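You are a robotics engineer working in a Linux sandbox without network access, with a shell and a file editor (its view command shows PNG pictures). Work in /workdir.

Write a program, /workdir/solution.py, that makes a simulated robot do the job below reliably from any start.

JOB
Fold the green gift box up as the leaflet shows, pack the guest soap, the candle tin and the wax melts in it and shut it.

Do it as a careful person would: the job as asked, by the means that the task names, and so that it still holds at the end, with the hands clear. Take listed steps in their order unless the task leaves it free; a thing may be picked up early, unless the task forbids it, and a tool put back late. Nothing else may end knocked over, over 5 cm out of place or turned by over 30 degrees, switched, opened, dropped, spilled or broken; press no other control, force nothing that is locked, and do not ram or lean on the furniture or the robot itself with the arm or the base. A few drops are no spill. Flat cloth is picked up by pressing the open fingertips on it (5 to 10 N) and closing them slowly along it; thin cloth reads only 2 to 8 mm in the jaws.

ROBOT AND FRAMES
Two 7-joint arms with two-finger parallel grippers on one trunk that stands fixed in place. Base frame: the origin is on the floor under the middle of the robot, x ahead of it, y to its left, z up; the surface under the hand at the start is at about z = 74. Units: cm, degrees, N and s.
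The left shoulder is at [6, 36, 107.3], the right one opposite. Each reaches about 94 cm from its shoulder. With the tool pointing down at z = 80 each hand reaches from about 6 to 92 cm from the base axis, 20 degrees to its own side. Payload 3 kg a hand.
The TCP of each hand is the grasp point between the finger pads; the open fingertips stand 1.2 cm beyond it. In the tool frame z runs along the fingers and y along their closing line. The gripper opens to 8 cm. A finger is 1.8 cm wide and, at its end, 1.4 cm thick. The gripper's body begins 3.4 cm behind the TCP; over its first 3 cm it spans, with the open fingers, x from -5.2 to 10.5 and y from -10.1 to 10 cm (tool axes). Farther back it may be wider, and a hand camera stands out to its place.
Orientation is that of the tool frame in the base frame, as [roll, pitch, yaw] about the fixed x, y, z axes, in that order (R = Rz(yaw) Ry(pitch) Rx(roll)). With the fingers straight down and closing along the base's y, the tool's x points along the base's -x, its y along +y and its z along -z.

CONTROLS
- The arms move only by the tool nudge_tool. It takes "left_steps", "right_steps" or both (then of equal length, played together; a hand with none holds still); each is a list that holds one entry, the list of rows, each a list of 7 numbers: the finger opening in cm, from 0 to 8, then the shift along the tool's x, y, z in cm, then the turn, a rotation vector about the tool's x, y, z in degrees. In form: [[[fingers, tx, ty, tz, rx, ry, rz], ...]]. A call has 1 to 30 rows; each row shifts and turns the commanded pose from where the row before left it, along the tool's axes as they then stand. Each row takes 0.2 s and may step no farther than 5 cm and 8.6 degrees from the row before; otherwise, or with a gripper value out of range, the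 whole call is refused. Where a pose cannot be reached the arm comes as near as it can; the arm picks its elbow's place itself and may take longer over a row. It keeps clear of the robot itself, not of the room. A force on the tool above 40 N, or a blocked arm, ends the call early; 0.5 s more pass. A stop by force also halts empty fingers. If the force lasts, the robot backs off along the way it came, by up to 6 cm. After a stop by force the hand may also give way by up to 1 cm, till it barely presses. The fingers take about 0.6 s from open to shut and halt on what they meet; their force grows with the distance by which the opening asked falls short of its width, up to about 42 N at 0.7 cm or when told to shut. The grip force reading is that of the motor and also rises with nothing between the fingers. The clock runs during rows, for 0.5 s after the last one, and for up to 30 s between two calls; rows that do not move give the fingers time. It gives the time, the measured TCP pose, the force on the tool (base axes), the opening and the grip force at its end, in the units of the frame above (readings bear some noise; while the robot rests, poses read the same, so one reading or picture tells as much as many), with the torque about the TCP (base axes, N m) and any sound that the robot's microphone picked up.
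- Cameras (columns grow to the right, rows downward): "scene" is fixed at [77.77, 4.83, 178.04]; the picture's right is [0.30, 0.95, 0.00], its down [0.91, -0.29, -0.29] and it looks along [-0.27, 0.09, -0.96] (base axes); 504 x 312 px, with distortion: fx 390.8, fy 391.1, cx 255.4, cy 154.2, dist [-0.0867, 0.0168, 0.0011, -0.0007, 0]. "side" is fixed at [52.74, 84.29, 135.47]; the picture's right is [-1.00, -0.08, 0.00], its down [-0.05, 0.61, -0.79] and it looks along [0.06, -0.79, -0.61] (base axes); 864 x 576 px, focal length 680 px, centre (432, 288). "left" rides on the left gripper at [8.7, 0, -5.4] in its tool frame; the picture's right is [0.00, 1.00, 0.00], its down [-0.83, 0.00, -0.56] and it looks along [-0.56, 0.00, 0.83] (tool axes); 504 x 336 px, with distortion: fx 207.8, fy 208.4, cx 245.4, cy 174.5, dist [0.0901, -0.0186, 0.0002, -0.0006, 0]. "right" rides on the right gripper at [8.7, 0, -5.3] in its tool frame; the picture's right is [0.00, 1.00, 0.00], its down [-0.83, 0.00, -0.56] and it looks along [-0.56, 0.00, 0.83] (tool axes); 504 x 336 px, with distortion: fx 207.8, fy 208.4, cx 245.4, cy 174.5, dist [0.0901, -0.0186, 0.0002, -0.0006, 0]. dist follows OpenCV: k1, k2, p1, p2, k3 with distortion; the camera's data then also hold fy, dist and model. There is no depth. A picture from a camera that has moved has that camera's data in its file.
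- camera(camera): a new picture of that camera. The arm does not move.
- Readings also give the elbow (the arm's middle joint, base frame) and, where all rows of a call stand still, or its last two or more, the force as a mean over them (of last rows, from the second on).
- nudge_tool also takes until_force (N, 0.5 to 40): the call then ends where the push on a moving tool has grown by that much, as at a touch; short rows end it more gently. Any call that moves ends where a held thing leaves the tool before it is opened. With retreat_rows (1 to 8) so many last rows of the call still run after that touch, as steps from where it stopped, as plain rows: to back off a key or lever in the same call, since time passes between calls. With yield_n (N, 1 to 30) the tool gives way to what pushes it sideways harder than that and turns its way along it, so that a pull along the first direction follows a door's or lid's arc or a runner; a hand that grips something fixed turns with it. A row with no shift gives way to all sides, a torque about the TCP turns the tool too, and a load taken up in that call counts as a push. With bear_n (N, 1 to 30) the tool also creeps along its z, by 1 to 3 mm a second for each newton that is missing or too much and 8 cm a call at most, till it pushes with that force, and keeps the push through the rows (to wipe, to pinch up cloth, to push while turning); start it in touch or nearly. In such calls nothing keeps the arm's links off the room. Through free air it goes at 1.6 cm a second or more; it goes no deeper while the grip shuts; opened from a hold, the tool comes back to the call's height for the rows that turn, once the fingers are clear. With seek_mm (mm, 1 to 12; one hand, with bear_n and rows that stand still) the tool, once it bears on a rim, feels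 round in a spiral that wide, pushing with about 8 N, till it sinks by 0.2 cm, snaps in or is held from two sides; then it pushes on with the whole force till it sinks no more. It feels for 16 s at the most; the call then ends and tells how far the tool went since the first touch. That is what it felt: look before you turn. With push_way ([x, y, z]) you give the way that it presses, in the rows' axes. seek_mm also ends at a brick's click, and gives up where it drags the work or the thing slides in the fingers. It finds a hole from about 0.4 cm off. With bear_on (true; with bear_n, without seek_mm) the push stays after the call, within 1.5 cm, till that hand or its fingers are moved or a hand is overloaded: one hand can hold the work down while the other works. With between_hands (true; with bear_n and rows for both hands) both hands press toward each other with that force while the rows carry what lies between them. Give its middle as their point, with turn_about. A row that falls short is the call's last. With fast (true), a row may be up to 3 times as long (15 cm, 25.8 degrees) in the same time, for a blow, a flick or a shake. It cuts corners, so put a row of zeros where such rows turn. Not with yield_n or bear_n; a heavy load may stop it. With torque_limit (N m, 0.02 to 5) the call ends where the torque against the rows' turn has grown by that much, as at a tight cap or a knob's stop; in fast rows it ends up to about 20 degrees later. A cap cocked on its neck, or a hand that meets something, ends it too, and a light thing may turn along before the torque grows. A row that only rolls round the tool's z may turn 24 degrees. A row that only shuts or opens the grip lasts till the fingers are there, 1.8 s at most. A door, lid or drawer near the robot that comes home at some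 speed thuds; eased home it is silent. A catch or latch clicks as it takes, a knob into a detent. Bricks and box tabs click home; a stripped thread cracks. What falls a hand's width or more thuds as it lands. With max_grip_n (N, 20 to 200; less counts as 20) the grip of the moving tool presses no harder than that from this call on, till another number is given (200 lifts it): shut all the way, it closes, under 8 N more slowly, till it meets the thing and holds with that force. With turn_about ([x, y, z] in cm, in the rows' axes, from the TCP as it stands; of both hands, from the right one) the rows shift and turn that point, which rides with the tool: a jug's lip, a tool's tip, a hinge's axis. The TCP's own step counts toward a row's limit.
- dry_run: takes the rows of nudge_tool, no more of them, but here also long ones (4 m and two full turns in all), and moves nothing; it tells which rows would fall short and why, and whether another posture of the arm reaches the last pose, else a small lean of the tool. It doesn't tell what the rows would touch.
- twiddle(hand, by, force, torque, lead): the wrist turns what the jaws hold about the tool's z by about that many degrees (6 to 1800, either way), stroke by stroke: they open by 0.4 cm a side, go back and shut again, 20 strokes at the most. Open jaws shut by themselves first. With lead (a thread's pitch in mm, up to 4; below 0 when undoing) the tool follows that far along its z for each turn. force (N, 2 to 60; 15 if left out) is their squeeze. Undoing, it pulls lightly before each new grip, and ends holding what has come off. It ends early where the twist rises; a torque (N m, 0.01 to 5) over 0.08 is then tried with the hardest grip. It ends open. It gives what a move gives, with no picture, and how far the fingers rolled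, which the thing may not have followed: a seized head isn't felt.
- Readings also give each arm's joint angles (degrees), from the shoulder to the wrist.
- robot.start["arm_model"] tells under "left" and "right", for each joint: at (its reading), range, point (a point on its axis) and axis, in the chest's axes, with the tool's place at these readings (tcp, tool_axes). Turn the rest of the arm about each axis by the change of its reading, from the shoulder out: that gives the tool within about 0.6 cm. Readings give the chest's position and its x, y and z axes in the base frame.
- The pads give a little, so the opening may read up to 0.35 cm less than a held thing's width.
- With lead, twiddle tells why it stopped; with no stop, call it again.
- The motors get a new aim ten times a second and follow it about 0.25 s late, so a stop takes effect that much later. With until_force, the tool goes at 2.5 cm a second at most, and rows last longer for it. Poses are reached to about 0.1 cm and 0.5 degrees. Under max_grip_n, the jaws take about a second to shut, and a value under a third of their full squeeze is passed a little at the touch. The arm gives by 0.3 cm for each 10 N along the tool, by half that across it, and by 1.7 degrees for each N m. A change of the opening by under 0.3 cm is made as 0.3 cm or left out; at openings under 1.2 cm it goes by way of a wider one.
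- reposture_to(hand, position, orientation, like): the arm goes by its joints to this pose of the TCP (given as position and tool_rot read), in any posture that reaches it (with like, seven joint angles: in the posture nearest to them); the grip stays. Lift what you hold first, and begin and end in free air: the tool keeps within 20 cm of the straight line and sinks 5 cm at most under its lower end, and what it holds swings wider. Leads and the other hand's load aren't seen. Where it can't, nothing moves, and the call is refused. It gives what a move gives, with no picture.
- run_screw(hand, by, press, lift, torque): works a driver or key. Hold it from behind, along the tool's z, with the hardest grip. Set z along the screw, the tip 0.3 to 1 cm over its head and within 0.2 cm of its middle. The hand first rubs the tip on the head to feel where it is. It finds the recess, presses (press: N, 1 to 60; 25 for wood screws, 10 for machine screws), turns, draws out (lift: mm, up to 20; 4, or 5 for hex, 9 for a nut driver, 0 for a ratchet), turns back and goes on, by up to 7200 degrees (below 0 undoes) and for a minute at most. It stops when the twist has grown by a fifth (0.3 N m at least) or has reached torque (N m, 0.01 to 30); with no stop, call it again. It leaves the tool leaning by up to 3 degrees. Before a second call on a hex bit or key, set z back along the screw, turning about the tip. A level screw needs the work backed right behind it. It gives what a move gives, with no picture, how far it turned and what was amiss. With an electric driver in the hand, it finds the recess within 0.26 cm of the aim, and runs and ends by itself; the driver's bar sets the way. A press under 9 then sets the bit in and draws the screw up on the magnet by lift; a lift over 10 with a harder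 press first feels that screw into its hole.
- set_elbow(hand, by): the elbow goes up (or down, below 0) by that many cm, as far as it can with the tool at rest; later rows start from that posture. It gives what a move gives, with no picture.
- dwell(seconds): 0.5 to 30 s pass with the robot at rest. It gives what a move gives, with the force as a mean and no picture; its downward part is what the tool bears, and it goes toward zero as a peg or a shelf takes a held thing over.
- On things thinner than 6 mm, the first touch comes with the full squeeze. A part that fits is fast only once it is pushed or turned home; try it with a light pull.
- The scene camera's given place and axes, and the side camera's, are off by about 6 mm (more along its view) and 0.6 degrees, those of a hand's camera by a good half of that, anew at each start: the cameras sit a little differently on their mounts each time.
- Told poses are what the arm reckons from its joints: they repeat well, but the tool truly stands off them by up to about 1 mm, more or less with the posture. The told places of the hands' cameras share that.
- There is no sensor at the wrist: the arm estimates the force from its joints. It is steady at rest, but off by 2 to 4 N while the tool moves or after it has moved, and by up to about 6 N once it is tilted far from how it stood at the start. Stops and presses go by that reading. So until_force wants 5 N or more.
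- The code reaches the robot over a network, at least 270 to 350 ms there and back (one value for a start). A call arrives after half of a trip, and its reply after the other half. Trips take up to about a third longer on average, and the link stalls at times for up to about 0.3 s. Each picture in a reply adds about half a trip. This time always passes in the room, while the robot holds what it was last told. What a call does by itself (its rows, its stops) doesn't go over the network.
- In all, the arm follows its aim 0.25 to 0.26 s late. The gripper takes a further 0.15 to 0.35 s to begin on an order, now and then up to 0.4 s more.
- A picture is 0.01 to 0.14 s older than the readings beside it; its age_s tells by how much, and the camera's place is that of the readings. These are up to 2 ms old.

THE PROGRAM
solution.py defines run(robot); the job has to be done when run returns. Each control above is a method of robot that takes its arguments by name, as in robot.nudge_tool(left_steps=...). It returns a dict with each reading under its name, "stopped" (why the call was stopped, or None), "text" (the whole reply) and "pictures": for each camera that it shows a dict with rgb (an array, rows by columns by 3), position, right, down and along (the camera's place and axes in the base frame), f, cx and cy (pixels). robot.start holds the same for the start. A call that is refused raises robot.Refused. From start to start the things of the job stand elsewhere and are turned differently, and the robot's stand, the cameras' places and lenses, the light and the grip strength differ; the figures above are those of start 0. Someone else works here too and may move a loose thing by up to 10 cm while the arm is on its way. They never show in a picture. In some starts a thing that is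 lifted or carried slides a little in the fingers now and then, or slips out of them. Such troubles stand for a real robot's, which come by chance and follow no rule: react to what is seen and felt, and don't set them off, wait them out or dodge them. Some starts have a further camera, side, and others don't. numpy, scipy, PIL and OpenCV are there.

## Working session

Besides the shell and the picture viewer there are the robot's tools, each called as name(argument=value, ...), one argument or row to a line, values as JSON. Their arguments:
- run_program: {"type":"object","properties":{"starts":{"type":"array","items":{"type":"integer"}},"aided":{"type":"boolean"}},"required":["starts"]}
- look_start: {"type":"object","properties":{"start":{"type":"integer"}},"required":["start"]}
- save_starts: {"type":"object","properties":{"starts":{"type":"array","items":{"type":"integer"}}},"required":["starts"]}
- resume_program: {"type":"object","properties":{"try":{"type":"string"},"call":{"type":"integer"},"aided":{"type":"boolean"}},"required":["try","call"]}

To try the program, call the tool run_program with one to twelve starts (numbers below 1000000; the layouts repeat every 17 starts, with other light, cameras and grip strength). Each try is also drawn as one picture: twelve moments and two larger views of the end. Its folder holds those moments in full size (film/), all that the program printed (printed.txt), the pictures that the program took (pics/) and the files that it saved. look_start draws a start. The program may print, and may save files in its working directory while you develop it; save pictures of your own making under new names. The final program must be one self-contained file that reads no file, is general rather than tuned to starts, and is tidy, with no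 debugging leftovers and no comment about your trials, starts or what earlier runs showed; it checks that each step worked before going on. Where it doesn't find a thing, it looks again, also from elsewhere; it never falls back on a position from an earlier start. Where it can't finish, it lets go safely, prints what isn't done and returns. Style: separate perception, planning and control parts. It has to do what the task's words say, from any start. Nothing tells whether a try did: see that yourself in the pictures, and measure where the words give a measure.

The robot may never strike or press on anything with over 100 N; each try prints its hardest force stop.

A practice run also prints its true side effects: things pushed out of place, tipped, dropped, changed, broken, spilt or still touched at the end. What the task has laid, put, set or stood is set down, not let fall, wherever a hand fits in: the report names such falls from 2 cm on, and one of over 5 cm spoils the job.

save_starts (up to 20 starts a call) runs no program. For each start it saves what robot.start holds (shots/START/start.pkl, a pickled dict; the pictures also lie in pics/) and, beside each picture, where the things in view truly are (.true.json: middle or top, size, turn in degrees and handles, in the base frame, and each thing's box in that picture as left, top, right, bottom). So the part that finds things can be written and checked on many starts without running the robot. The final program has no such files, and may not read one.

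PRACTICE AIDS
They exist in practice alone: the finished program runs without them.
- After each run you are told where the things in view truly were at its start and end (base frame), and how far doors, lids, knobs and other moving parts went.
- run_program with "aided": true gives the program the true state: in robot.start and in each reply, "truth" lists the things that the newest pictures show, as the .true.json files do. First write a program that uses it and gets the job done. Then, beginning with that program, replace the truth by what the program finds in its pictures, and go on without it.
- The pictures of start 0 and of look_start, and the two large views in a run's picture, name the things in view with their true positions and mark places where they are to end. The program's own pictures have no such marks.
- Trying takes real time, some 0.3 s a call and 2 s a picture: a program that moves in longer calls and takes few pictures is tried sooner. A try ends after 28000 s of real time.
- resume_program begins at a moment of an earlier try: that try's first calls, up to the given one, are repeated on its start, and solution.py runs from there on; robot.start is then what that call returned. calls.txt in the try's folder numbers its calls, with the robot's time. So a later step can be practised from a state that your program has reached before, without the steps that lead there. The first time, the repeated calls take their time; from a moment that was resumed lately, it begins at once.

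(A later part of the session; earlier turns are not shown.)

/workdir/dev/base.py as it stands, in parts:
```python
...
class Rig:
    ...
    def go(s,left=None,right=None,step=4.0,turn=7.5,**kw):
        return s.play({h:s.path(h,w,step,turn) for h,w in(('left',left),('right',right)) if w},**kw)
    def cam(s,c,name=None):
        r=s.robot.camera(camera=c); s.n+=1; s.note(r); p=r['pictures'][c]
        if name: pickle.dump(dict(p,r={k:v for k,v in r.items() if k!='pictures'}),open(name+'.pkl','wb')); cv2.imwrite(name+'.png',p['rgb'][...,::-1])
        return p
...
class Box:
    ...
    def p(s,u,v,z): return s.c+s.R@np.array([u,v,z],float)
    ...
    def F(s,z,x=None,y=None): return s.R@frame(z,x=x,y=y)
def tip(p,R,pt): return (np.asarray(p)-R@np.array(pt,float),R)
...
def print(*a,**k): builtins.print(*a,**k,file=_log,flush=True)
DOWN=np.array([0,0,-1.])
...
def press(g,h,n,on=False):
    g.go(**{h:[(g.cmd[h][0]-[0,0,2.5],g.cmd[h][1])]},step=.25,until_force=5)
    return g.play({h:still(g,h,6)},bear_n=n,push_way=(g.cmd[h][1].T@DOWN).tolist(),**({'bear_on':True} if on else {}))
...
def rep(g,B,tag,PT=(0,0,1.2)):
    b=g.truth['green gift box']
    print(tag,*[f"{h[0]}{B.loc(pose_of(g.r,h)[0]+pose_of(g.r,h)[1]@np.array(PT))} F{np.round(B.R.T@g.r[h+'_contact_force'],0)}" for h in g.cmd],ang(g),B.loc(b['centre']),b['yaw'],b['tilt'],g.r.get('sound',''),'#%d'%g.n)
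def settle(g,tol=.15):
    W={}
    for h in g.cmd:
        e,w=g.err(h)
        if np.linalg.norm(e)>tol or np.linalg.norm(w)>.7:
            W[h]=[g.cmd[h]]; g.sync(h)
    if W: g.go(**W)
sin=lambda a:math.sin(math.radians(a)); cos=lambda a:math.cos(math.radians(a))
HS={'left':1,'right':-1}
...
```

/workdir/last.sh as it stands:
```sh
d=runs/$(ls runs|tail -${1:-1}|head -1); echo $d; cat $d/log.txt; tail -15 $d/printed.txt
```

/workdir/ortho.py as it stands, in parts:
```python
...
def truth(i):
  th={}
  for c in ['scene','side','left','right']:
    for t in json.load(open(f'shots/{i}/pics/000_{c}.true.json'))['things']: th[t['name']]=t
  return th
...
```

```bash
cd /workdir; sh last.sh
```

```text
runs/025_start6
in l[13.07  5.9   0.93] F[ 0. -0.  1.] r[-12.99   0.13   0.94] F[-3.  1.  0.] {'left side': 14.3, 'right side': 13.3} [0.  0.1 0.1] 1.0 0  #3
70 l[9.7  5.85 3.74] F[ 3. -0.  1.] r[-9.62  0.01  4.06] F[-5.  1.  2.] {'left side': 76.9, 'right side': 69.0} [-0.2 -0.1  0.1] 3.0 0  #4
   rel l[12.78  5.87  1.42] F[-1. -0.  2.] r[-12.8    0.17   1.41] F[1. 1. 0.] {'left side': 37.1, 'right side': 33.0} [0.  0.  0.2] 2.0 0  #5
100 l[7.19 5.78 4.07] F[ 2. -1.  4.] r[-7.13  0.    4.42] F[-4.  0. -0.] {'left side': 109.4, 'right side': 99.0, 'back wall': 0.5} [-0.3  -0.19  0.4 ] 4.0 2  #6
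   rel l[11.92  5.87  2.56] F[-1. -0.  2.] r[-11.99   0.17   2.58] F[1. 0. 0.] {'left side': 54.9, 'right side': 49.4} [-0.01 -0.5   0.2 ] 5.0 0  #7
120 l[5.6  5.74 3.51] F[4. 1. 4.] r[-5.74 -0.01  3.94] F[-4.  1.  2.] {'left side': 122.8, 'right side': 121.7} [ 0.29 -0.61  0.1 ] 10.0 0  #8
   rel l[11.46  5.84  3.04] F[-2. -1.  2.] r[-11.44   0.16   3.02] F[-0.  2.  1.] {'left side': 62.6, 'right side': 61.4} [ 0.49 -0.81  0.2 ] 9.0 0  #9
140 l[4.61 5.76 2.79] F[ 5. -2.  8.] r[-4.82  0.07  3.1 ] F[-4.  3.  7.] {'left side': 137.3, 'right side': 137.3, 'right back ear': -2.0, 'left back ear': -2.1, 'left front ear': -2.0, 'right front ear': -2.0} [ 0.69 -0.81  0.1 ] 16.0 0  #10
   rel l[10.43  5.86  3.71] F[-1. -1.  2.] r[-10.45   0.14   3.75] F[ 1.  2. -1.] {'left side': 72.0, 'right side': 71.5, 'right back ear': -1.1, 'left back ear': -1.1, 'left front ear': -1.2, 'right front ear': -1.1} [ 0.78 -1.11  0.2 ] 15.0 0  #11
155 l[4.37 5.73 2.54] F[ 9. -3. 20.] r[-4.49  0.06  2.78] F[-10.   1.  21.] {'left side': 142.0, 'right side': 141.5, 'right back ear': -7.7, 'left back ear': -8.4, 'left front ear': -8.3, 'right front ear': -7.6} [ 0.99 -0.82  0.1 ] 20.0 0  #12
   rel l[9.66 5.89 4.11] F[-1. -1.  1.] r[-9.77  0.15  4.09] F[ 1.  2. -0.] {'left side': 78.8, 'right side': 78.5, 'right back ear': -0.7, 'left back ear': -1.3, 'left front ear': -1.0, 'right front ear': -0.8} [ 0.98 -1.12  0.2 ] 19.0 0  #13
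STOP stopped in row 19 (right hand): the force on the tool passed its limit at 43 N (the readings are from after th
170 l[4.56 5.81 2.57] F[2. 0. 6.] r[-4.3   0.09  2.8 ] F[-3. -3.  6.] {'left side': 142.8, 'right side': 140.1, 'right back ear': -9.3, 'left back ear': -14.1, 'left front ear': -13.9, 'right front ear': -9.1} [ 1.29 -0.72  0.1 ] 23.0 0  #14
   rel l[8.82 5.73 3.99] F[-1. -0.  2.] r[-8.97  0.26  3.94] F[-0.  2. -2.] {'left side': 85.6, 'right side': 82.7, 'right back ear': -2.8, 'left back ear': -6.8, 'left front ear': -6.6, 'right front ear': -2.7} [ 0.99 -0.72  0.2 ] 19.0 0  #16
 l[8.81 5.73 3.98] F[-1. -0.  2.] r[-8.96  0.27  3.94] F[-0.  2. -2.] {'left side': 85.5, 'right side': 82.6, 'right back ear': -2.8, 'left back ear': -6.8, 'left front ear': -6.6, 'right front ear': -2.7} [ 0.99 -0.72  0.2 ] 19.0 0  #17
```

```bash
cd /workdir; tail -3 runs/025_start6/calls.txt; cat >> dev/base.py <<'E'
def hold(g,B,h,c,n=15,u=0):
    R=B.F(DOWN,x=[-1,0,0]); p=B.p(u,c,2.4)
    g.go(**{h:[(p+[0,0,9],R,8),(p,R,8)]}); settle(g); press(g,h,n,True)
def up(g,h,dz=9): g.go(**{h:[(g.cmd[h][0]+[0,0,dz],g.cmd[h][1])]})
def ear(g,B,h,s,squeeze=1.8,log=False):
    t=HS[h]; L=22; R=B.F([0,-t*sin(L),-cos(L)],x=[0,t,0]); G=6.5
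    nm=('right' if s>0 else 'left'); side=g.truth[nm+' side']['now']; nm+=(' back' if t>0 else ' front')+' ear'
    def P(a,b,gr,z=3.5):
        "pad of the pushing finger at a (inward), its leading bottom corner at b"
        return tip(B.p(s*(8.15-a+gr/2),t*(8.33+b),z+.34),R,[-.9,0,1.2])+(gr,)
    def A(f,r=4.4):
        a,b=r*sin(f)-.15*cos(f),r*cos(f)+.15*sin(f)
        return P(a-1.3*np.interp(f,[60,110],[1,0]),b,G)
    g.go(**{h:[P(-3.6,4.2,G,9),P(-3.6,4.2,G)]}); settle(g)
    if log:
        for f0 in (0,40,80): g.go(**{h:[A(f) for f in range(f0+10,f0+41,10)]},step=1.2); rep(g,B,nm+str(f0+40))
    else: g.go(**{h:[A(f) for f in range(10,121,10)]},step=1.2)
    g.go(**{h:[P(3.3,-4,G)]},step=1); rep(g,B,nm+' in')
    g.go(**{h:[P(squeeze-.15,-4,squeeze)]*4},step=.4); rep(g,B,nm+' sq'); print(g.r[h+'_grip_width'],g.r[h+'_grip_force'])
    g.go(**{h:[P(3.6,-4,G)]*3+[A(f) for f in (120,100,80,65)]},step=1); up(g,h,6); rep(g,B,nm+' rel')
E
cat > dev/e2.py <<'E'
def run(robot):
    g=Rig(robot); B=Box(g)
    g.go(left=[(B.p(0,22,14),g.cmd['left'][1])],right=[(B.p(0,-14,14),g.cmd['right'][1])])
    hold(g,B,'right',-11)
    ear(g,B,'left',-1,2.6,True); g.cam('side','s1'); B=Box(g); ear(g,B,'left',1,1.8)
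    up(g,'right'); g.go(right=[(B.p(0,-22,14),g.cmd['right'][1])]); B=Box(g); hold(g,B,'left',12.5)
    ear(g,B,'right',-1,1.2); B=Box(g); ear(g,B,'right',1,1.8)
    g.go(right=[(B.p(0,-25,14),g.cmd['right'][1])]); g.cam('side','s2'); g.cam('right','r2')
E
cat dev/base.py dev/e2.py > solution.py
```

```text
41 107.6 s dwell
42 109.1 s nudge_tool
43 109.4 s camera
```

resume_program(
  try="025_start6",
  call=43,
  aided=true,
)

```text
start 6: the program ran to its end; ended at 195 s after 41 calls; force stops 1, the hardest at 43 N; side effects: gift set is still touched; gift set lid is still touched; picture: runs/026_start6/film.png
truly, at the start (base frame, cm): green gift box middle [58.0, -5.0, 74.1], turned -2.0 degrees; guest soap middle [44.0, -22.3, 75.1], turned -26.0 degrees; green gift box inside top [58.0, -4.8, 74.3], turned -2.0 degrees; candle tin middle [64.4, -35.8, 75.1], turned -15.0 degrees; wax melts middle [46.7, -32.6, 75.0], turned 111.0 degrees; green gift box back wall middle [58.5, 6.2, 74.1], turned to -0.0 degrees (shut 90.0, open 0.0); green gift box right back ear middle [69.1, 5.7, 74.1], turned to 0.0 degrees (shut 90.0, open 0.0); green gift box right side middle [68.7, -5.4, 74.1], turned to -0.0 degrees (shut 90.0, open 0.0); green gift box lid middle [58.9, 16.8, 74.1], turned to 0.0 degrees (shut 90.0, open 0.0); green gift box left back ear middle [47.8, 6.6, 74.1], turned to 0.0 degrees (shut 90.0, open 0.0); green gift box right lid wing middle [68.6, 16.7, 74.1], turned to 0.0 degrees (shut 90.0, open 0.0); green gift box left side middle [47.4, -4.5, 74.1], turned to -0.0 degrees (shut 90.0, open 0.0); green gift box left lid wing middle [49.3, 17.6, 74.1], turned to 0.0 degrees (shut 90.0, open 0.0); green gift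 box front wall middle [57.5, -16.2, 74.1], turned to -0.0 degrees (shut 90.0, open 0.0); gift box leaflet middle [89.5, 11.9, 87.3], turned -103.0 degrees; green gift box right front ear middle [68.2, -16.7, 74.1], turned to -0.0 degrees (shut 90.0, open 0.0)
truly, at the end (base frame, cm): green gift box middle [50.3, 3.7, 74.1], turned 19.0 degrees; guest soap middle [43.9, -22.3, 75.1], turned -25.0 degrees; green gift box inside top [50.2, 3.8, 74.3], turned 19.0 degrees; candle tin middle [64.4, -35.8, 75.1], turned -15.0 degrees; wax melts middle [46.7, -32.6, 75.0], turned 111.0 degrees; green gift box back wall middle [46.6, 14.2, 74.1], turned to -0.0 degrees (shut 90.0, open 0.0); green gift box left back ear middle [41.9, 10.0, 77.1], turned to 81.2 degrees (shut 90.0, open 0.0); green gift box right back ear middle [53.0, 13.6, 77.1], turned to 85.8 degrees (shut 90.0, open 0.0); green gift box lid middle [43.2, 24.3, 74.1], turned to 0.0 degrees (shut 90.0, open 0.0); green gift box right lid wing middle [52.2, 27.7, 74.2], turned to 0.2 degrees (shut 90.0, open 0.0); green gift box left lid wing middle [33.9, 21.5, 74.2], turned to 0.1 degrees (shut 90.0, open 0.0); green gift box left side middle [42.2, 0.9, 76.6], turned to 80.9 degrees (shut 90.0, open 0.0); green gift box right side middle [58.4, 6.4, 76.6], turned to 80.1 degrees (shut 90.0, open 0.0); green gift box inner wall middle [55.7, -12.2, 74.1], turned to 0.1 degrees (shut 90.0, open 0.0); green gift box wall top middle [54.8, -9.6, 74.2], turned to -0.1 degrees (shut 90.0, open 0.0); green gift box front wall middle [53.9, -6.9, 74.2], turned to 0.0 degrees (shut 90.0, open 0.0)
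truly, parts that move: green gift box back wall turns from 90 (shut) to 0 (open) degrees: -0 at the start, -0.1 to 0.5 on the way, -0 at the end; green gift box right back ear turns from 90 (shut) to 0 (open) degrees: 0 at the start, -9.3 to 160.1 on the way, 85.8 at the end; green gift box right side turns from 90 (shut) to 0 (open) degrees: -0 at the start, -0 to 141.5 on the way, 80.1 at the end; green gift box lid turns from 90 (shut) to 0 (open) degrees: 0 at the start, 0 to 0 on the way, 0 at the end; green gift box left back ear turns from 90 (shut) to 0 (open) degrees: 0 at the start, -14.7 to 151.2 on the way, 81.2 at the end; green gift box right lid wing turns from 90 (shut) to 0 (open) degrees: 0 at the start, 0 to 0.2 on the way, 0.2 at the end; green gift box left side turns from 90 (shut) to 0 (open) degrees: -0 at the start, -0 to 143.2 on the way, 80.9 at the end; green gift box left lid wing turns from 90 (shut) to 0 (open) degrees: 0 at the start, 0 to 0.1 on the way, 0.1 at the end
```

```bash
cd /workdir; sh last.sh
```

```text
runs/026_start6
left back ear40 l[-10.11  12.58   3.53] F[-2.  1. -1.] r[  0.14 -10.95   0.33] F[-2. -2. 14.] {'right side': 82.5, 'left side': 87.5, 'left back ear': 41.4, 'right back ear': -2.8, 'right front ear': -2.7, 'left front ear': -6.6} [0.13 0.06 0.2 ] 19.0 0  #6
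left back ear80 l[-7.97 10.04  3.52] F[-2.  1. -0.] r[  0.14 -10.95   0.33] F[-2. -1. 14.] {'right side': 82.5, 'left side': 88.9, 'left back ear': 81.9, 'right back ear': -2.8, 'right front ear': -2.7, 'left front ear': -6.6} [0.13 0.06 0.1 ] 19.0 0  #7
left back ear120 l[-7.57  7.04  3.47] F[-1.  0. -0.] r[  0.14 -10.95   0.33] F[-2. -1. 14.] {'right side': 82.5, 'left side': 79.8, 'left back ear': 118.4, 'right back ear': -2.8, 'right front ear': -2.7, 'left front ear': -6.6} [0.13 0.06 0.1 ] 19.0 0  #8
left back ear in l[-8.27  5.14  3.49] F[-1.  1. -1.] r[  0.14 -10.95   0.33] F[-2. -1. 14.] {'right side': 82.5, 'left side': 78.7, 'left back ear': 139.3, 'right back ear': -2.8, 'right front ear': -2.7, 'left front ear': -6.6} [0.13 0.06 0.1 ] 19.0 0  #9
left back ear sq l[-7.13  5.16  3.51] F[-2. -1. -0.] r[  0.14 -10.95   0.33] F[-2. -1. 14.] {'right side': 82.5, 'left side': 87.3, 'left back ear': 151.2, 'right back ear': -2.8, 'right front ear': -2.7, 'left front ear': -6.6} [0.13 0.06 0.1 ] 19.0 0  #10
2.59 0.1
left back ear rel l[-8.82 11.1   9.51] F[-0.  1. -0.] r[  0.14 -10.95   0.33] F[-2. -1. 16.] {'right side': 82.5, 'left side': 79.6, 'left back ear': 81.3, 'right back ear': -2.8, 'right front ear': -2.7, 'left front ear': -6.6} [0.13 0.06 0.1 ] 19.0 0  #12
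right back ear in l[8.1  5.15 3.5 ] F[-2. -0.  0.] r[  0.01 -11.01   0.33] F[-1.  0. 14.] {'right side': 78.5, 'left side': 79.6, 'left back ear': 81.3, 'right back ear': 137.2, 'right front ear': -2.7, 'left front ear': -6.6} [0.  0.  0.1] 19.0 0  #17
right back ear sq l[7.47 5.14 3.51] F[-1. -1.  1.] r[  0.03 -11.01   0.33] F[-2.  0. 16.] {'right side': 89.4, 'left side': 79.6, 'left back ear': 81.3, 'right back ear': 160.1, 'right front ear': -2.7, 'left front ear': -6.6} [0.  0.  0.1] 19.0 0  #18
1.76 0.0
right back ear rel l[ 8.7  11.2   9.46] F[-1.  1.  1.] r[  0.03 -11.01   0.33] F[-2. -1. 16.] {'right side': 79.9, 'left side': 79.6, 'left back ear': 81.3, 'right back ear': 85.8, 'right front ear': -2.7, 'left front ear': -6.6} [0.  0.  0.1] 19.0 0  #20
left front ear in l[ 0.06 12.45  0.34] F[-2.  4. 14.] r[-8.15 -5.22  3.5 ] F[ 2.  0. -0.] {'right side': 79.9, 'left side': 79.9, 'left back ear': 81.3, 'right back ear': 85.8, 'right front ear': -2.7, 'left front ear': 138.3} [ 0.09 -0.03  0.1 ] 19.0 0  #29
left front ear sq l[ 0.06 12.45  0.34] F[-2.  4. 14.] r[-7.76 -5.27  3.48] F[ 2.  2. -0.] {'right side': 79.9, 'left side': 88.4, 'left back ear': 81.3, 'right back ear': 85.8, 'right front ear': -2.7, 'left front ear': 167.8} [ 0.09 -0.03  0.1 ] 19.0 0  #30
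1.18 0.8
left front ear rel l[ 0.06 12.45  0.34] F[-2.  4. 14.] r[ -8.75 -11.19   9.48] F[ 1.  1. -0.] {'right side': 79.9, 'left side': 80.9, 'left back ear': 81.3, 'right back ear': 85.8, 'right front ear': -2.7, 'left front ear': 88.1} [ 0.09 -0.03  0.1 ] 19.0 0  #32
right front ear in l[-0.02 12.45  0.34] F[-2.  4. 15.] r[ 8.03 -5.26  3.37] F[-1. -0.  0.] {'right side': 77.9, 'left side': 80.9, 'left back ear': 81.2, 'right back ear': 85.8, 'right front ear': 135.6, 'left front ear': 88.1} [0.  0.  0.1] 19.0 0  #35
right front ear sq l[-0.02 12.45  0.34] F[-2.  4. 14.] r[ 7.34 -5.23  3.37] F[ 2. -0. -0.] {'right side': 92.0, 'left side': 80.9, 'left back ear': 81.2, 'right back ear': 85.8, 'right front ear': 161.4, 'left front ear': 88.1} [0.  0.  0.2] 19.0 0  #36
1.63 1.3
right front ear rel l[-0.02 12.45  0.34] F[-2.  5. 16.] r[  8.6  -11.19   9.47] F[ 2.  1. -1.] {'right side': 80.1, 'left side': 80.9, 'left back ear': 81.2, 'right back ear': 85.8, 'right front ear': 86.9, 'left front ear': 88.1} [0.  0.  0.1] 19.0 0  #38
```

```bash
cd /workdir; ls; ls runs; cat dev/base.py; echo ------; cat dev/e1.py; echo ------; cat dev/e2.py
```

```text
dev
geo0.py
grid.py
last.sh
ortho.py
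pics
runs
shots
solution.py
start0
v
002_start6
003_start0
004_start6
005_start6
006_start6
007_start6
008_start6
009_start6
010_start6
011_start6
012_start6
013_start6
014_start6
015_start6
016_start6
017_start6
018_start9
019_start6
020_start6
021_start6
022_start6
023_start6
024_start6
025_start6
026_start6
import math, pickle
import numpy as np, cv2
from scipy.spatial.transform import Rotation as Rot
np.set_printoptions(precision=2, suppress=True, linewidth=160)
def unit(v):
    v=np.asarray(v,float); return v/np.linalg.norm(v)
def rot(axis,deg): return Rot.from_rotvec(unit(axis)*np.radians(deg)).as_matrix()
def frame(z,x=None,y=None):
    z=unit(z)
    if x is not None:
        x=unit(np.asarray(x,float)-z*np.dot(x,z)); y=np.cross(z,x)
    else:
        y=unit(np.asarray(y,float)-z*np.dot(y,z)); x=np.cross(y,z)
    return np.stack([x,y,z],1)
def pose_of(r,h):
    return np.array(r[h+'_position'],float),Rot.from_euler('xyz',r[h+'_tool_rot'],degrees=True).as_matrix()
class Rig:
    def __init__(s,robot):
        s.robot=robot; s.r=robot.start; s.n=0
        s.cmd={h:pose_of(s.r,h) for h in('left','right')}
        s.grip={h:min(8.,max(0.,s.r[h+'_grip_width'])) for h in s.cmd}
        s.truth={}; s.note(s.r)
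    def note(s,r):
        if "clock" in r: s.r=r
        t=r.get('truth')
        if t:
            for x in (t['things'] if isinstance(t,dict) else t): s.truth[x['name'].replace('green gift box ','')]=dict(x,n=s.n)
    def sync(s,h): s.cmd[h]=pose_of(s.r,h)
    def line(s,a,b,step=4.0,turn=7.5,n=None):
        rv=Rot.from_matrix(a[1].T@b[1]).as_rotvec()
        n=n or max(1,math.ceil(max(np.linalg.norm(b[0]-a[0])/step,np.degrees(np.linalg.norm(rv))/turn)))
        return [(a[0]+(b[0]-a[0])*k/n,a[1]@Rot.from_rotvec(rv*k/n).as_matrix()) for k in range(1,n+1)]
    def path(s,h,way,step=4.0,turn=7.5):
        out=[];cur=s.cmd[h];g=s.grip[h]
        for w in way:
            if len(w)>2: g=w[2]
            w=(np.asarray(w[0],float),w[1])
            out+=[p+(g,) for p in s.line(cur,w,step,turn)];cur=w
        return out
    def play(s,paths,**kw):
        n=max(len(p) for p in paths.values())
        paths={h:p+[p[-1]]*(n-len(p)) for h,p in paths.items()}
        for i in range(0,n,30):
            a={}
            for h,p in paths.items():
                rows=[];cur=s.cmd[h]
                for q in p[i:i+30]:
                    rows.append([float(q[2])]+(cur[1].T@(q[0]-cur[0])).tolist()+Rot.from_matrix(cur[1].T@q[1]).as_rotvec(degrees=True).tolist());cur=q
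                a[h+'_steps']=[rows]; s.cmd[h]=cur[:2]; s.grip[h]=cur[2]
            r=s.robot.nudge_tool(**a,**kw); s.n+=1; s.note(r)
            extra={k:v for k,v in r.items() if not k.startswith(('stop','left_','right_','chest','left joints','right joints')) and k not in('text','clock','truth','pictures','stopped')}
            if extra: print('   extra',str(extra)[:400])
            if r['stopped'] or 'bear_n' in kw or 'yield_n' in kw:
                if r['stopped']: 'as was asked' in r['stopped'] or print('STOP',r['stopped'][:110])
                for h in paths: s.sync(h)
                if r['stopped']: break
        return r
    def go(s,left=None,right=None,step=4.0,turn=7.5,**kw):
        return s.play({h:s.path(h,w,step,turn) for h,w in(('left',left),('right',right)) if w},**kw)
    def cam(s,c,name=None):
        r=s.robot.camera(camera=c); s.n+=1; s.note(r); p=r['pictures'][c]
        if name: pickle.dump(dict(p,r={k:v for k,v in r.items() if k!='pictures'}),open(name+'.pkl','wb')); cv2.imwrite(name+'.png',p['rgb'][...,::-1])
        return p
    def err(s,h):
        p,R=pose_of(s.r,h); return p-s.cmd[h][0],Rot.from_matrix(R@s.cmd[h][1].T).as_rotvec(degrees=True)
    def show(s,tag=''):
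        print(tag,'t=%.1f'%s.r['clock'],'call',s.n,*[f"| {h[0]} e{s.err(h)[0]} {np.linalg.norm(s.err(h)[1]):.1f}d F{np.array(s.r[h+'_contact_force'])} g{s.r[h+'_grip_width']}" for h in s.cmd])
    def angles(s):
        print('   ',{k:v['now'] for k,v in s.truth.items() if 'now' in v and abs(v['now'])>0.4}, s.truth['green gift box']['centre'],s.truth['green gift box']['yaw'],s.truth['green gift box']['tilt'])
class Box:
    def __init__(s,g):
        b=g.truth['green gift box']; s.c=np.array([b['centre'][0],b['centre'][1],74.]); a=np.radians(b['yaw'])
        s.R=rot([0,0,1],b['yaw'])
    def p(s,u,v,z): return s.c+s.R@np.array([u,v,z],float)
    def d(s,u,v,z): return s.R@np.array([u,v,z],float)
    def loc(s,p): return s.R.T@(np.asarray(p)-s.c)
    def F(s,z,x=None,y=None): return s.R@frame(z,x=x,y=y)
def tip(p,R,pt): return (np.asarray(p)-R@np.array(pt,float),R)
def brief(g,B,tag=''):
    a={k:v['now'] for k,v in g.truth.items() if 'now' in v and abs(v['now'])>0.4 and v['n']==g.n}
    b=g.truth['green gift box']
    print(tag,*[f"{h[0]}{B.loc(g.r[h+'_position'])} F{np.round(B.R.T@g.r[h+'_contact_force'],0)}" for h in g.cmd],a,b['centre'],b['yaw'],b['tilt'],g.r.get('sound',''))
def still(g,h,n): return [g.cmd[h]+(g.grip[h],)]*n
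import builtins
_log=open('log.txt','w')
def print(*a,**k): builtins.print(*a,**k,file=_log,flush=True)
DOWN=np.array([0,0,-1.])
def rollpath(g,h,p,R,grip,way):
    """level turn of the wrist the given way round (+1/-1 about base z), then on to R"""
    a=g.cmd[h]; ang=lambda M:math.degrees(math.atan2(M[1,0],M[0,0]))
    d=(ang(R)-ang(a[1]))%360
    if way<0: d-=360
    return [(a[0]+(np.asarray(p)-a[0])*k/3,rot([0,0,1],d*k/3)@a[1],grip) for k in (1,2)]+[(p,R,grip)]
def press(g,h,n,on=False):
    g.go(**{h:[(g.cmd[h][0]-[0,0,2.5],g.cmd[h][1])]},step=.25,until_force=5)
    return g.play({h:still(g,h,6)},bear_n=n,push_way=(g.cmd[h][1].T@DOWN).tolist(),**({'bear_on':True} if on else {}))
def ang(g,*names): return {k:v['now'] for k,v in g.truth.items() if 'now' in v and (abs(v['now'])>0.4 or k in names)}
def rep(g,B,tag,PT=(0,0,1.2)):
    b=g.truth['green gift box']
    print(tag,*[f"{h[0]}{B.loc(pose_of(g.r,h)[0]+pose_of(g.r,h)[1]@np.array(PT))} F{np.round(B.R.T@g.r[h+'_contact_force'],0)}" for h in g.cmd],ang(g),B.loc(b['centre']),b['yaw'],b['tilt'],g.r.get('sound',''),'#%d'%g.n)
def settle(g,tol=.15):
    W={}
    for h in g.cmd:
        e,w=g.err(h)
        if np.linalg.norm(e)>tol or np.linalg.norm(w)>.7:
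            W[h]=[g.cmd[h]]; g.sync(h)
    if W: g.go(**W)
sin=lambda a:math.sin(math.radians(a)); cos=lambda a:math.cos(math.radians(a))
HS={'left':1,'right':-1}
def drag(g,x,y,yaw):
    for k in range(2):
        B=Box(g); d=np.array([x,y,74])-B.c; da=yaw-g.truth['green gift box']['yaw']
        if np.linalg.norm(d)<1.5 and abs(da)<3: break
        R=B.F(DOWN,x=[-1,0,0]); p=B.p(0,6,2.5)
        if k==0: g.go(left=[(p+[0,0,9],R,8)])
        g.go(left=[(p,R,8)]); press(g,'left',16)
        M=rot([0,0,1],da); q=np.array([x,y,74])+M@(p-B.c); e=g.cmd['left'][0]; m=(q-p)*[1.2,1.2,0]
        g.go(left=[(e+m,rot([0,0,1],da*1.2)@R)],step=1.5,turn=3,bear_n=16)
        g.go(left=[(g.cmd['left'][0]+[0,0,2],g.cmd['left'][1])])
    g.go(left=[(g.cmd['left'][0]+[0,0,10],g.cmd['left'][1])])
PW=[.9,-1.35,1.2]
def WP(B,h,u,z,over=0,c=3,lean=22,d=2.8):
    s=HS[h]; R=B.R@rot([0,1,0],-s*over)@frame([0,-s*sin(lean),-cos(lean)],x=[0,s,0])
    return tip(B.p(s*u,c+s*d,z),R,PW)+(0,)
class Arm:
    def __init__(s,start,h):
        m=start['arm_model'][h]; s.at=np.array(m['at']); s.lim=np.array(m['range']); A=np.array(start['chest axes']).T; c=np.array(start['chest position'])
        s.pt=np.array(m['point'])@A.T+c; s.ax=np.array(m['axis'])@A.T; s.ax/=np.linalg.norm(s.ax,axis=1)[:,None]
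        s.tcp=A@m['tcp']+c; s.R=A@np.array(m['tool_axes']).T
    def fk(s,q):
        R=np.eye(3);t=np.zeros(3);P=[];A=[]
        for p,a,d in zip(s.pt,s.ax,np.radians(q-s.at)):
            P.append(R@p+t);A.append(R@a); M=Rot.from_rotvec(a*d).as_matrix(); t=t+R@(p-M@p); R=R@M
        return R@s.tcp+t,R@s.R,np.array(P),np.array(A)
    def ik(s,q,p,R,n=12):
        for _ in range(n):
            t,M,P,A=s.fk(q); e=np.r_[(p-t)/30,Rot.from_matrix(R@M.T).as_rotvec()]
            if np.linalg.norm(e)<1e-3: break
            J=np.vstack([np.cross(A,t-P).T/30,A.T]); d=J.T@np.linalg.solve(J@J.T+1e-3*np.eye(6),e)
            q=np.clip(q+np.degrees(d)*min(1,.3/np.abs(d).max()),s.lim[:,0],s.lim[:,1])
        t,M,P,A=s.fk(q)
        return q,np.linalg.norm(p-t),np.degrees(np.linalg.norm(Rot.from_matrix(R@M.T).as_rotvec()))
KJ=np.array([1550,1550,1550,1550,500,300,50.])
def loaded(g,h,p,R,grip,loads):
    if not hasattr(g,'arm'): g.arm={k:Arm(g.robot.start if 'arm_model' in g.robot.start else MODEL,k) for k in HS}
    t,M,P,A=g.arm[h].fk(np.array(g.r[h+'_joint angles'])); J=np.vstack([np.cross(A,t-P).T/100,A.T])
    w=sum(np.r_[F,np.cross(R@np.array(pt,float)/100,F)] for pt,F in loads); d=J@(J.T@w/KJ)
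    return p-100*d[:3],Rot.from_rotvec(-d[3:]).as_matrix()@R,grip
DATA=[]
_play=Rig.play
def play(s,paths,**kw):
    r=_play(s,paths,**kw)
    if not r['stopped'] and not kw:
        DATA.append({h:(s.cmd[h],pose_of(r,h),r[h+'_contact_force'],r[h+'_torque'],r[h+'_joint angles']) for h in paths}); pickle.dump(DATA,open('data.pkl','wb'))
    return r
Rig.play=play
def pt_of(g,B,h,pt): p,R=pose_of(g.r,h); return B.loc(p+R@np.array(pt,float))
def pad(B,h,u,z,roll=0,gr=8,c=3,lean=22,d=2.8):
    s=HS[h]; R=B.R@rot([0,1,0],-s*roll)@frame([0,-s*sin(lean),-cos(lean)],x=[0,s,0])
    return tip(B.p(s*u,c+s*d,z),R,[.9,gr/2,1.2])+(gr,)
MODEL={'arm_model': {'left': {'at': [26.3, 17.86, 4.78, 101.19, -1.69, 60.98, 31.65], 'range': [[-164.0, 164.0], [-99.0, 99.0], [-164.0, 164.0], [6.0, 174.0], [-164.0, 164.0], [-33.0, 179.0], [-209.0, 119.0]], 'point': [[6.0, 36.0, 0.0], [6.0, 36.0, 0.0], [14.69, 31.71, 30.08], [21.4, 27.62, 27.56], [53.52, 8.1, 16.16], [53.52, 8.1, 16.16], [61.02, 3.48, 5.47]], 'axis': [[0.0, 0.0, -1.0], [0.443, 0.8965, 0.0], [-0.2749, 0.1359, -0.9518], [0.5126, 0.8583, -0.0256], [-0.7446, 0.4591, 0.4846], [0.5249, 0.8511, 0.0002], [-0.0007, 0.0002, 1.0]], 'slides': [False, False, False, False, False, False, False], 'tcp': [61.02, 3.48, -4.53], 'tool_axes': [[-1.0, 0.0003, -0.0007], [0.0003, 1.0, -0.0002], [0.0007, -0.0002, -1.0]]}, 'right': {'at': [-18.23, -11.81, 0.48, 142.41, 0.11, 49.37, -17.89], 'range': [[-164.0, 164.0], [-99.0, 99.0], [-164.0, 164.0], [6.0, 174.0], [-164.0, 164.0], [-33.0, 179.0], [-209.0, 119.0]], 'point': [[6.0, -36.0, 0.0], [6.0, -36.0, 0.0], [-0.15, -33.98, 30.93], [7.55, -36.44, 32.62], [40.42, -47.0, 13.9], [40.42, -47.0, 13.9], [48.8, -49.7, 3.21]], 'axis': [[0.0, 0.0, 1.0], [0.3128, 0.9498, 0.0], [-0.1945, 0.064, 0.9788], [0.3051, 0.9523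, -0.0017], [0.7228, -0.2327, -0.6507], [0.3062, 0.952, -0.0003], [0.0006, -0.0005, -1.0]], 'slides': [False, False, False, False, False, False, False], 'tcp': [48.81, -49.71, -6.79], 'tool_axes': [[-1.0, -0.001, -0.0006], [-0.001, 1.0, -0.0005], [0.0006, -0.0005, -1.0]]}}, 'chest axes': [[1.0, 0.0, 0.0], [0.0, 1.0, 0.0], [0.0, 0.0, 1.0]], 'chest position': [0.0, -0.0, 107.32]}
def hold(g,B,h,c,n=15,u=0):
    R=B.F(DOWN,x=[-1,0,0]); p=B.p(u,c,2.4)
    g.go(**{h:[(p+[0,0,9],R,8),(p,R,8)]}); settle(g); press(g,h,n,True)
def up(g,h,dz=9): g.go(**{h:[(g.cmd[h][0]+[0,0,dz],g.cmd[h][1])]})
def ear(g,B,h,s,squeeze=1.8,log=False):
    t=HS[h]; L=22; R=B.F([0,-t*sin(L),-cos(L)],x=[0,t,0]); G=6.5
    nm=('right' if s>0 else 'left'); side=g.truth[nm+' side']['now']; nm+=(' back' if t>0 else ' front')+' ear'
    def P(a,b,gr,z=3.5):
        "pad of the pushing finger at a (inward), its leading bottom corner at b"
        return tip(B.p(s*(8.15-a+gr/2),t*(8.33+b),z+.34),R,[-.9,0,1.2])+(gr,)
    def A(f,r=4.4):
        a,b=r*sin(f)-.15*cos(f),r*cos(f)+.15*sin(f)
        return P(a-1.3*np.interp(f,[60,110],[1,0]),b,G)
    g.go(**{h:[P(-3.6,4.2,G,9),P(-3.6,4.2,G)]}); settle(g)
    if log:
        for f0 in (0,40,80): g.go(**{h:[A(f) for f in range(f0+10,f0+41,10)]},step=1.2); rep(g,B,nm+str(f0+40))
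    else: g.go(**{h:[A(f) for f in range(10,121,10)]},step=1.2)
    g.go(**{h:[P(3.3,-4,G)]},step=1); rep(g,B,nm+' in')
    g.go(**{h:[P(squeeze-.15,-4,squeeze)]*4},step=.4); rep(g,B,nm+' sq'); print(g.r[h+'_grip_width'],g.r[h+'_grip_force'])
    g.go(**{h:[P(3.6,-4,G)]*3+[A(f) for f in (120,100,80,65)]},step=1); up(g,h,6); rep(g,B,nm+' rel')
------
def run(robot):
    g=Rig(robot); drag(g,49,6,0); B=Box(g); rep(g,B,'dragged')
    PO=[.9,4,1.2]; PI=[.9,-5.15,1.2]
    def P(h,u,z,roll,H=0,V=0,N=0):
        s=HS[h]; return loaded(g,h,*pad(B,h,u,z,roll),[(PO,B.d(s*H,0,V)),(PI,B.d(0,0,N))])
    both=lambda *W,**k:g.go(**{h:[P(h,*w) for w in W] for h in HS},**k)
    def rp(t): rep(g,B,t,PO); print('      inner',*[pt_of(g,B,h,PI) for h in HS])
    both((14,9,-4)); settle(g); both((14,1,-4)); settle(g); g.show()
    both((14,.03,-4,0,4),step=.3); rp('down')
    both((13.15,.03,-4,0,4),(13.15,.03,-4,8,4),step=.3); rp('sq')
    both((13.15,.03,-1.7,8,3,3),(13.15,.03,-1.7,20,2,6),step=.3,turn=1); rp('sq'); g.cam('side','s1')
    def A(a,F=20):
        M=min(1.9*a,24+.22*a); m=math.degrees(math.asin(M/5/F)); z=.18+5*sin(a)-.15*cos(a)
        return (8.15+5*cos(a)+.15*sin(a),z,math.degrees(math.asin((z-.33)/9.15)),F*cos(a-m),F*sin(a-m),6)
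    for a in range(0,42,6):
        both(A(a+2),A(a+4),A(a+6)); rp(a+6)
        if a>5 and g.truth['left side']['now']<a-8: break
    g.cam('side','s2')
    both((14,3,10),step=.5); rp('rel')
------
def run(robot):
    g=Rig(robot); B=Box(g)
    g.go(left=[(B.p(0,22,14),g.cmd['left'][1])],right=[(B.p(0,-14,14),g.cmd['right'][1])])
    hold(g,B,'right',-11)
    ear(g,B,'left',-1,2.6,True); g.cam('side','s1'); B=Box(g); ear(g,B,'left',1,1.8)
    up(g,'right'); g.go(right=[(B.p(0,-22,14),g.cmd['right'][1])]); B=Box(g); hold(g,B,'left',12.5)
    ear(g,B,'right',-1,1.2); B=Box(g); ear(g,B,'right',1,1.8)
    g.go(right=[(B.p(0,-25,14),g.cmd['right'][1])]); g.cam('side','s2'); g.cam('right','r2')
```

```bash
cd /workdir; sed -n '/^def run/,$p' runs/025_start6/solution.py; ls runs/026_start6 runs/026_start6/film; tail -5 runs/026_start6/calls.txt; cat last.sh
```

```text
def run(robot):
    g=Rig(robot); B=Box(g); G=3.4; PO=[.9,G/2,1.2]
    def P(h,u,z,H=0,V=0):
        s=HS[h]; return loaded(g,h,*pad(B,h,u,z,0,G,lean=25),[(PO,B.d(s*H,0,V))])
    both=lambda *W,**k:g.go(**{h:[P(h,*w) for w in W] for h in HS},**k)
    def rp(t): rep(g,B,t,PO)
    def A(a,on=1,out=0):
        M=on*(24+.22*a)
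        if a<=90: return (8.15+5*cos(a)+.15*sin(a)+out,.15+5*sin(a)-.15*cos(a)-np.interp(a,[15,45],[.5,.8]),M/5/max(sin(a),.5),2*on)
        return (8.15+4.2*cos(a)+(.15+out)*sin(a),.15+4.2*sin(a)-(.15+out)*cos(a),M/4.2*sin(a),-M/4.2*cos(a))
    both((14.2,3.5)); both(A(17,0,1)); settle(g); both(A(17,0)); rp('in'); now=17
    for top in (70,100,120,140,155,170):
        both(*[A(a,min(1,(a-now)/25)) for a in list(np.arange(now+4,top-2,5))+[top]],step=1); rp(top)
        if top==170: g.cam('side','s1')
        lo=.6*(top-17)-12
        both(*[A(a,max(0,(a-lo-12)/(top-lo-12))) for a in np.arange(top-4,lo,-6)],step=1); rp('   rel')
        now=g.truth['left side']['now']
    g.n+=1;g.note(robot.dwell(seconds=20)); rp('')
    both((11,9)); g.cam('side','s2')
runs/026_start6:
calls.txt
data.pkl
film
film.png
log.txt
pics
printed.txt
r2.pkl
r2.png
s1.pkl
s1.png
s2.pkl
s2.png
solution.py

runs/026_start6/film:
00_37s.png
01_48s.png
02_55s.png
03_69s.png
04_82s.png
05_115s.png
06_122s.png
07_135s.png
08_150s.png
09_169s.png
10_179s.png
11_195s.png
80 190.0 s nudge_tool
81 191.3 s nudge_tool
82 193.9 s nudge_tool
83 194.3 s camera
84 194.8 s camera
d=runs/$(ls runs|tail -${1:-1}|head -1); echo $d; cat $d/log.txt; tail -15 $d/printed.txt
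```

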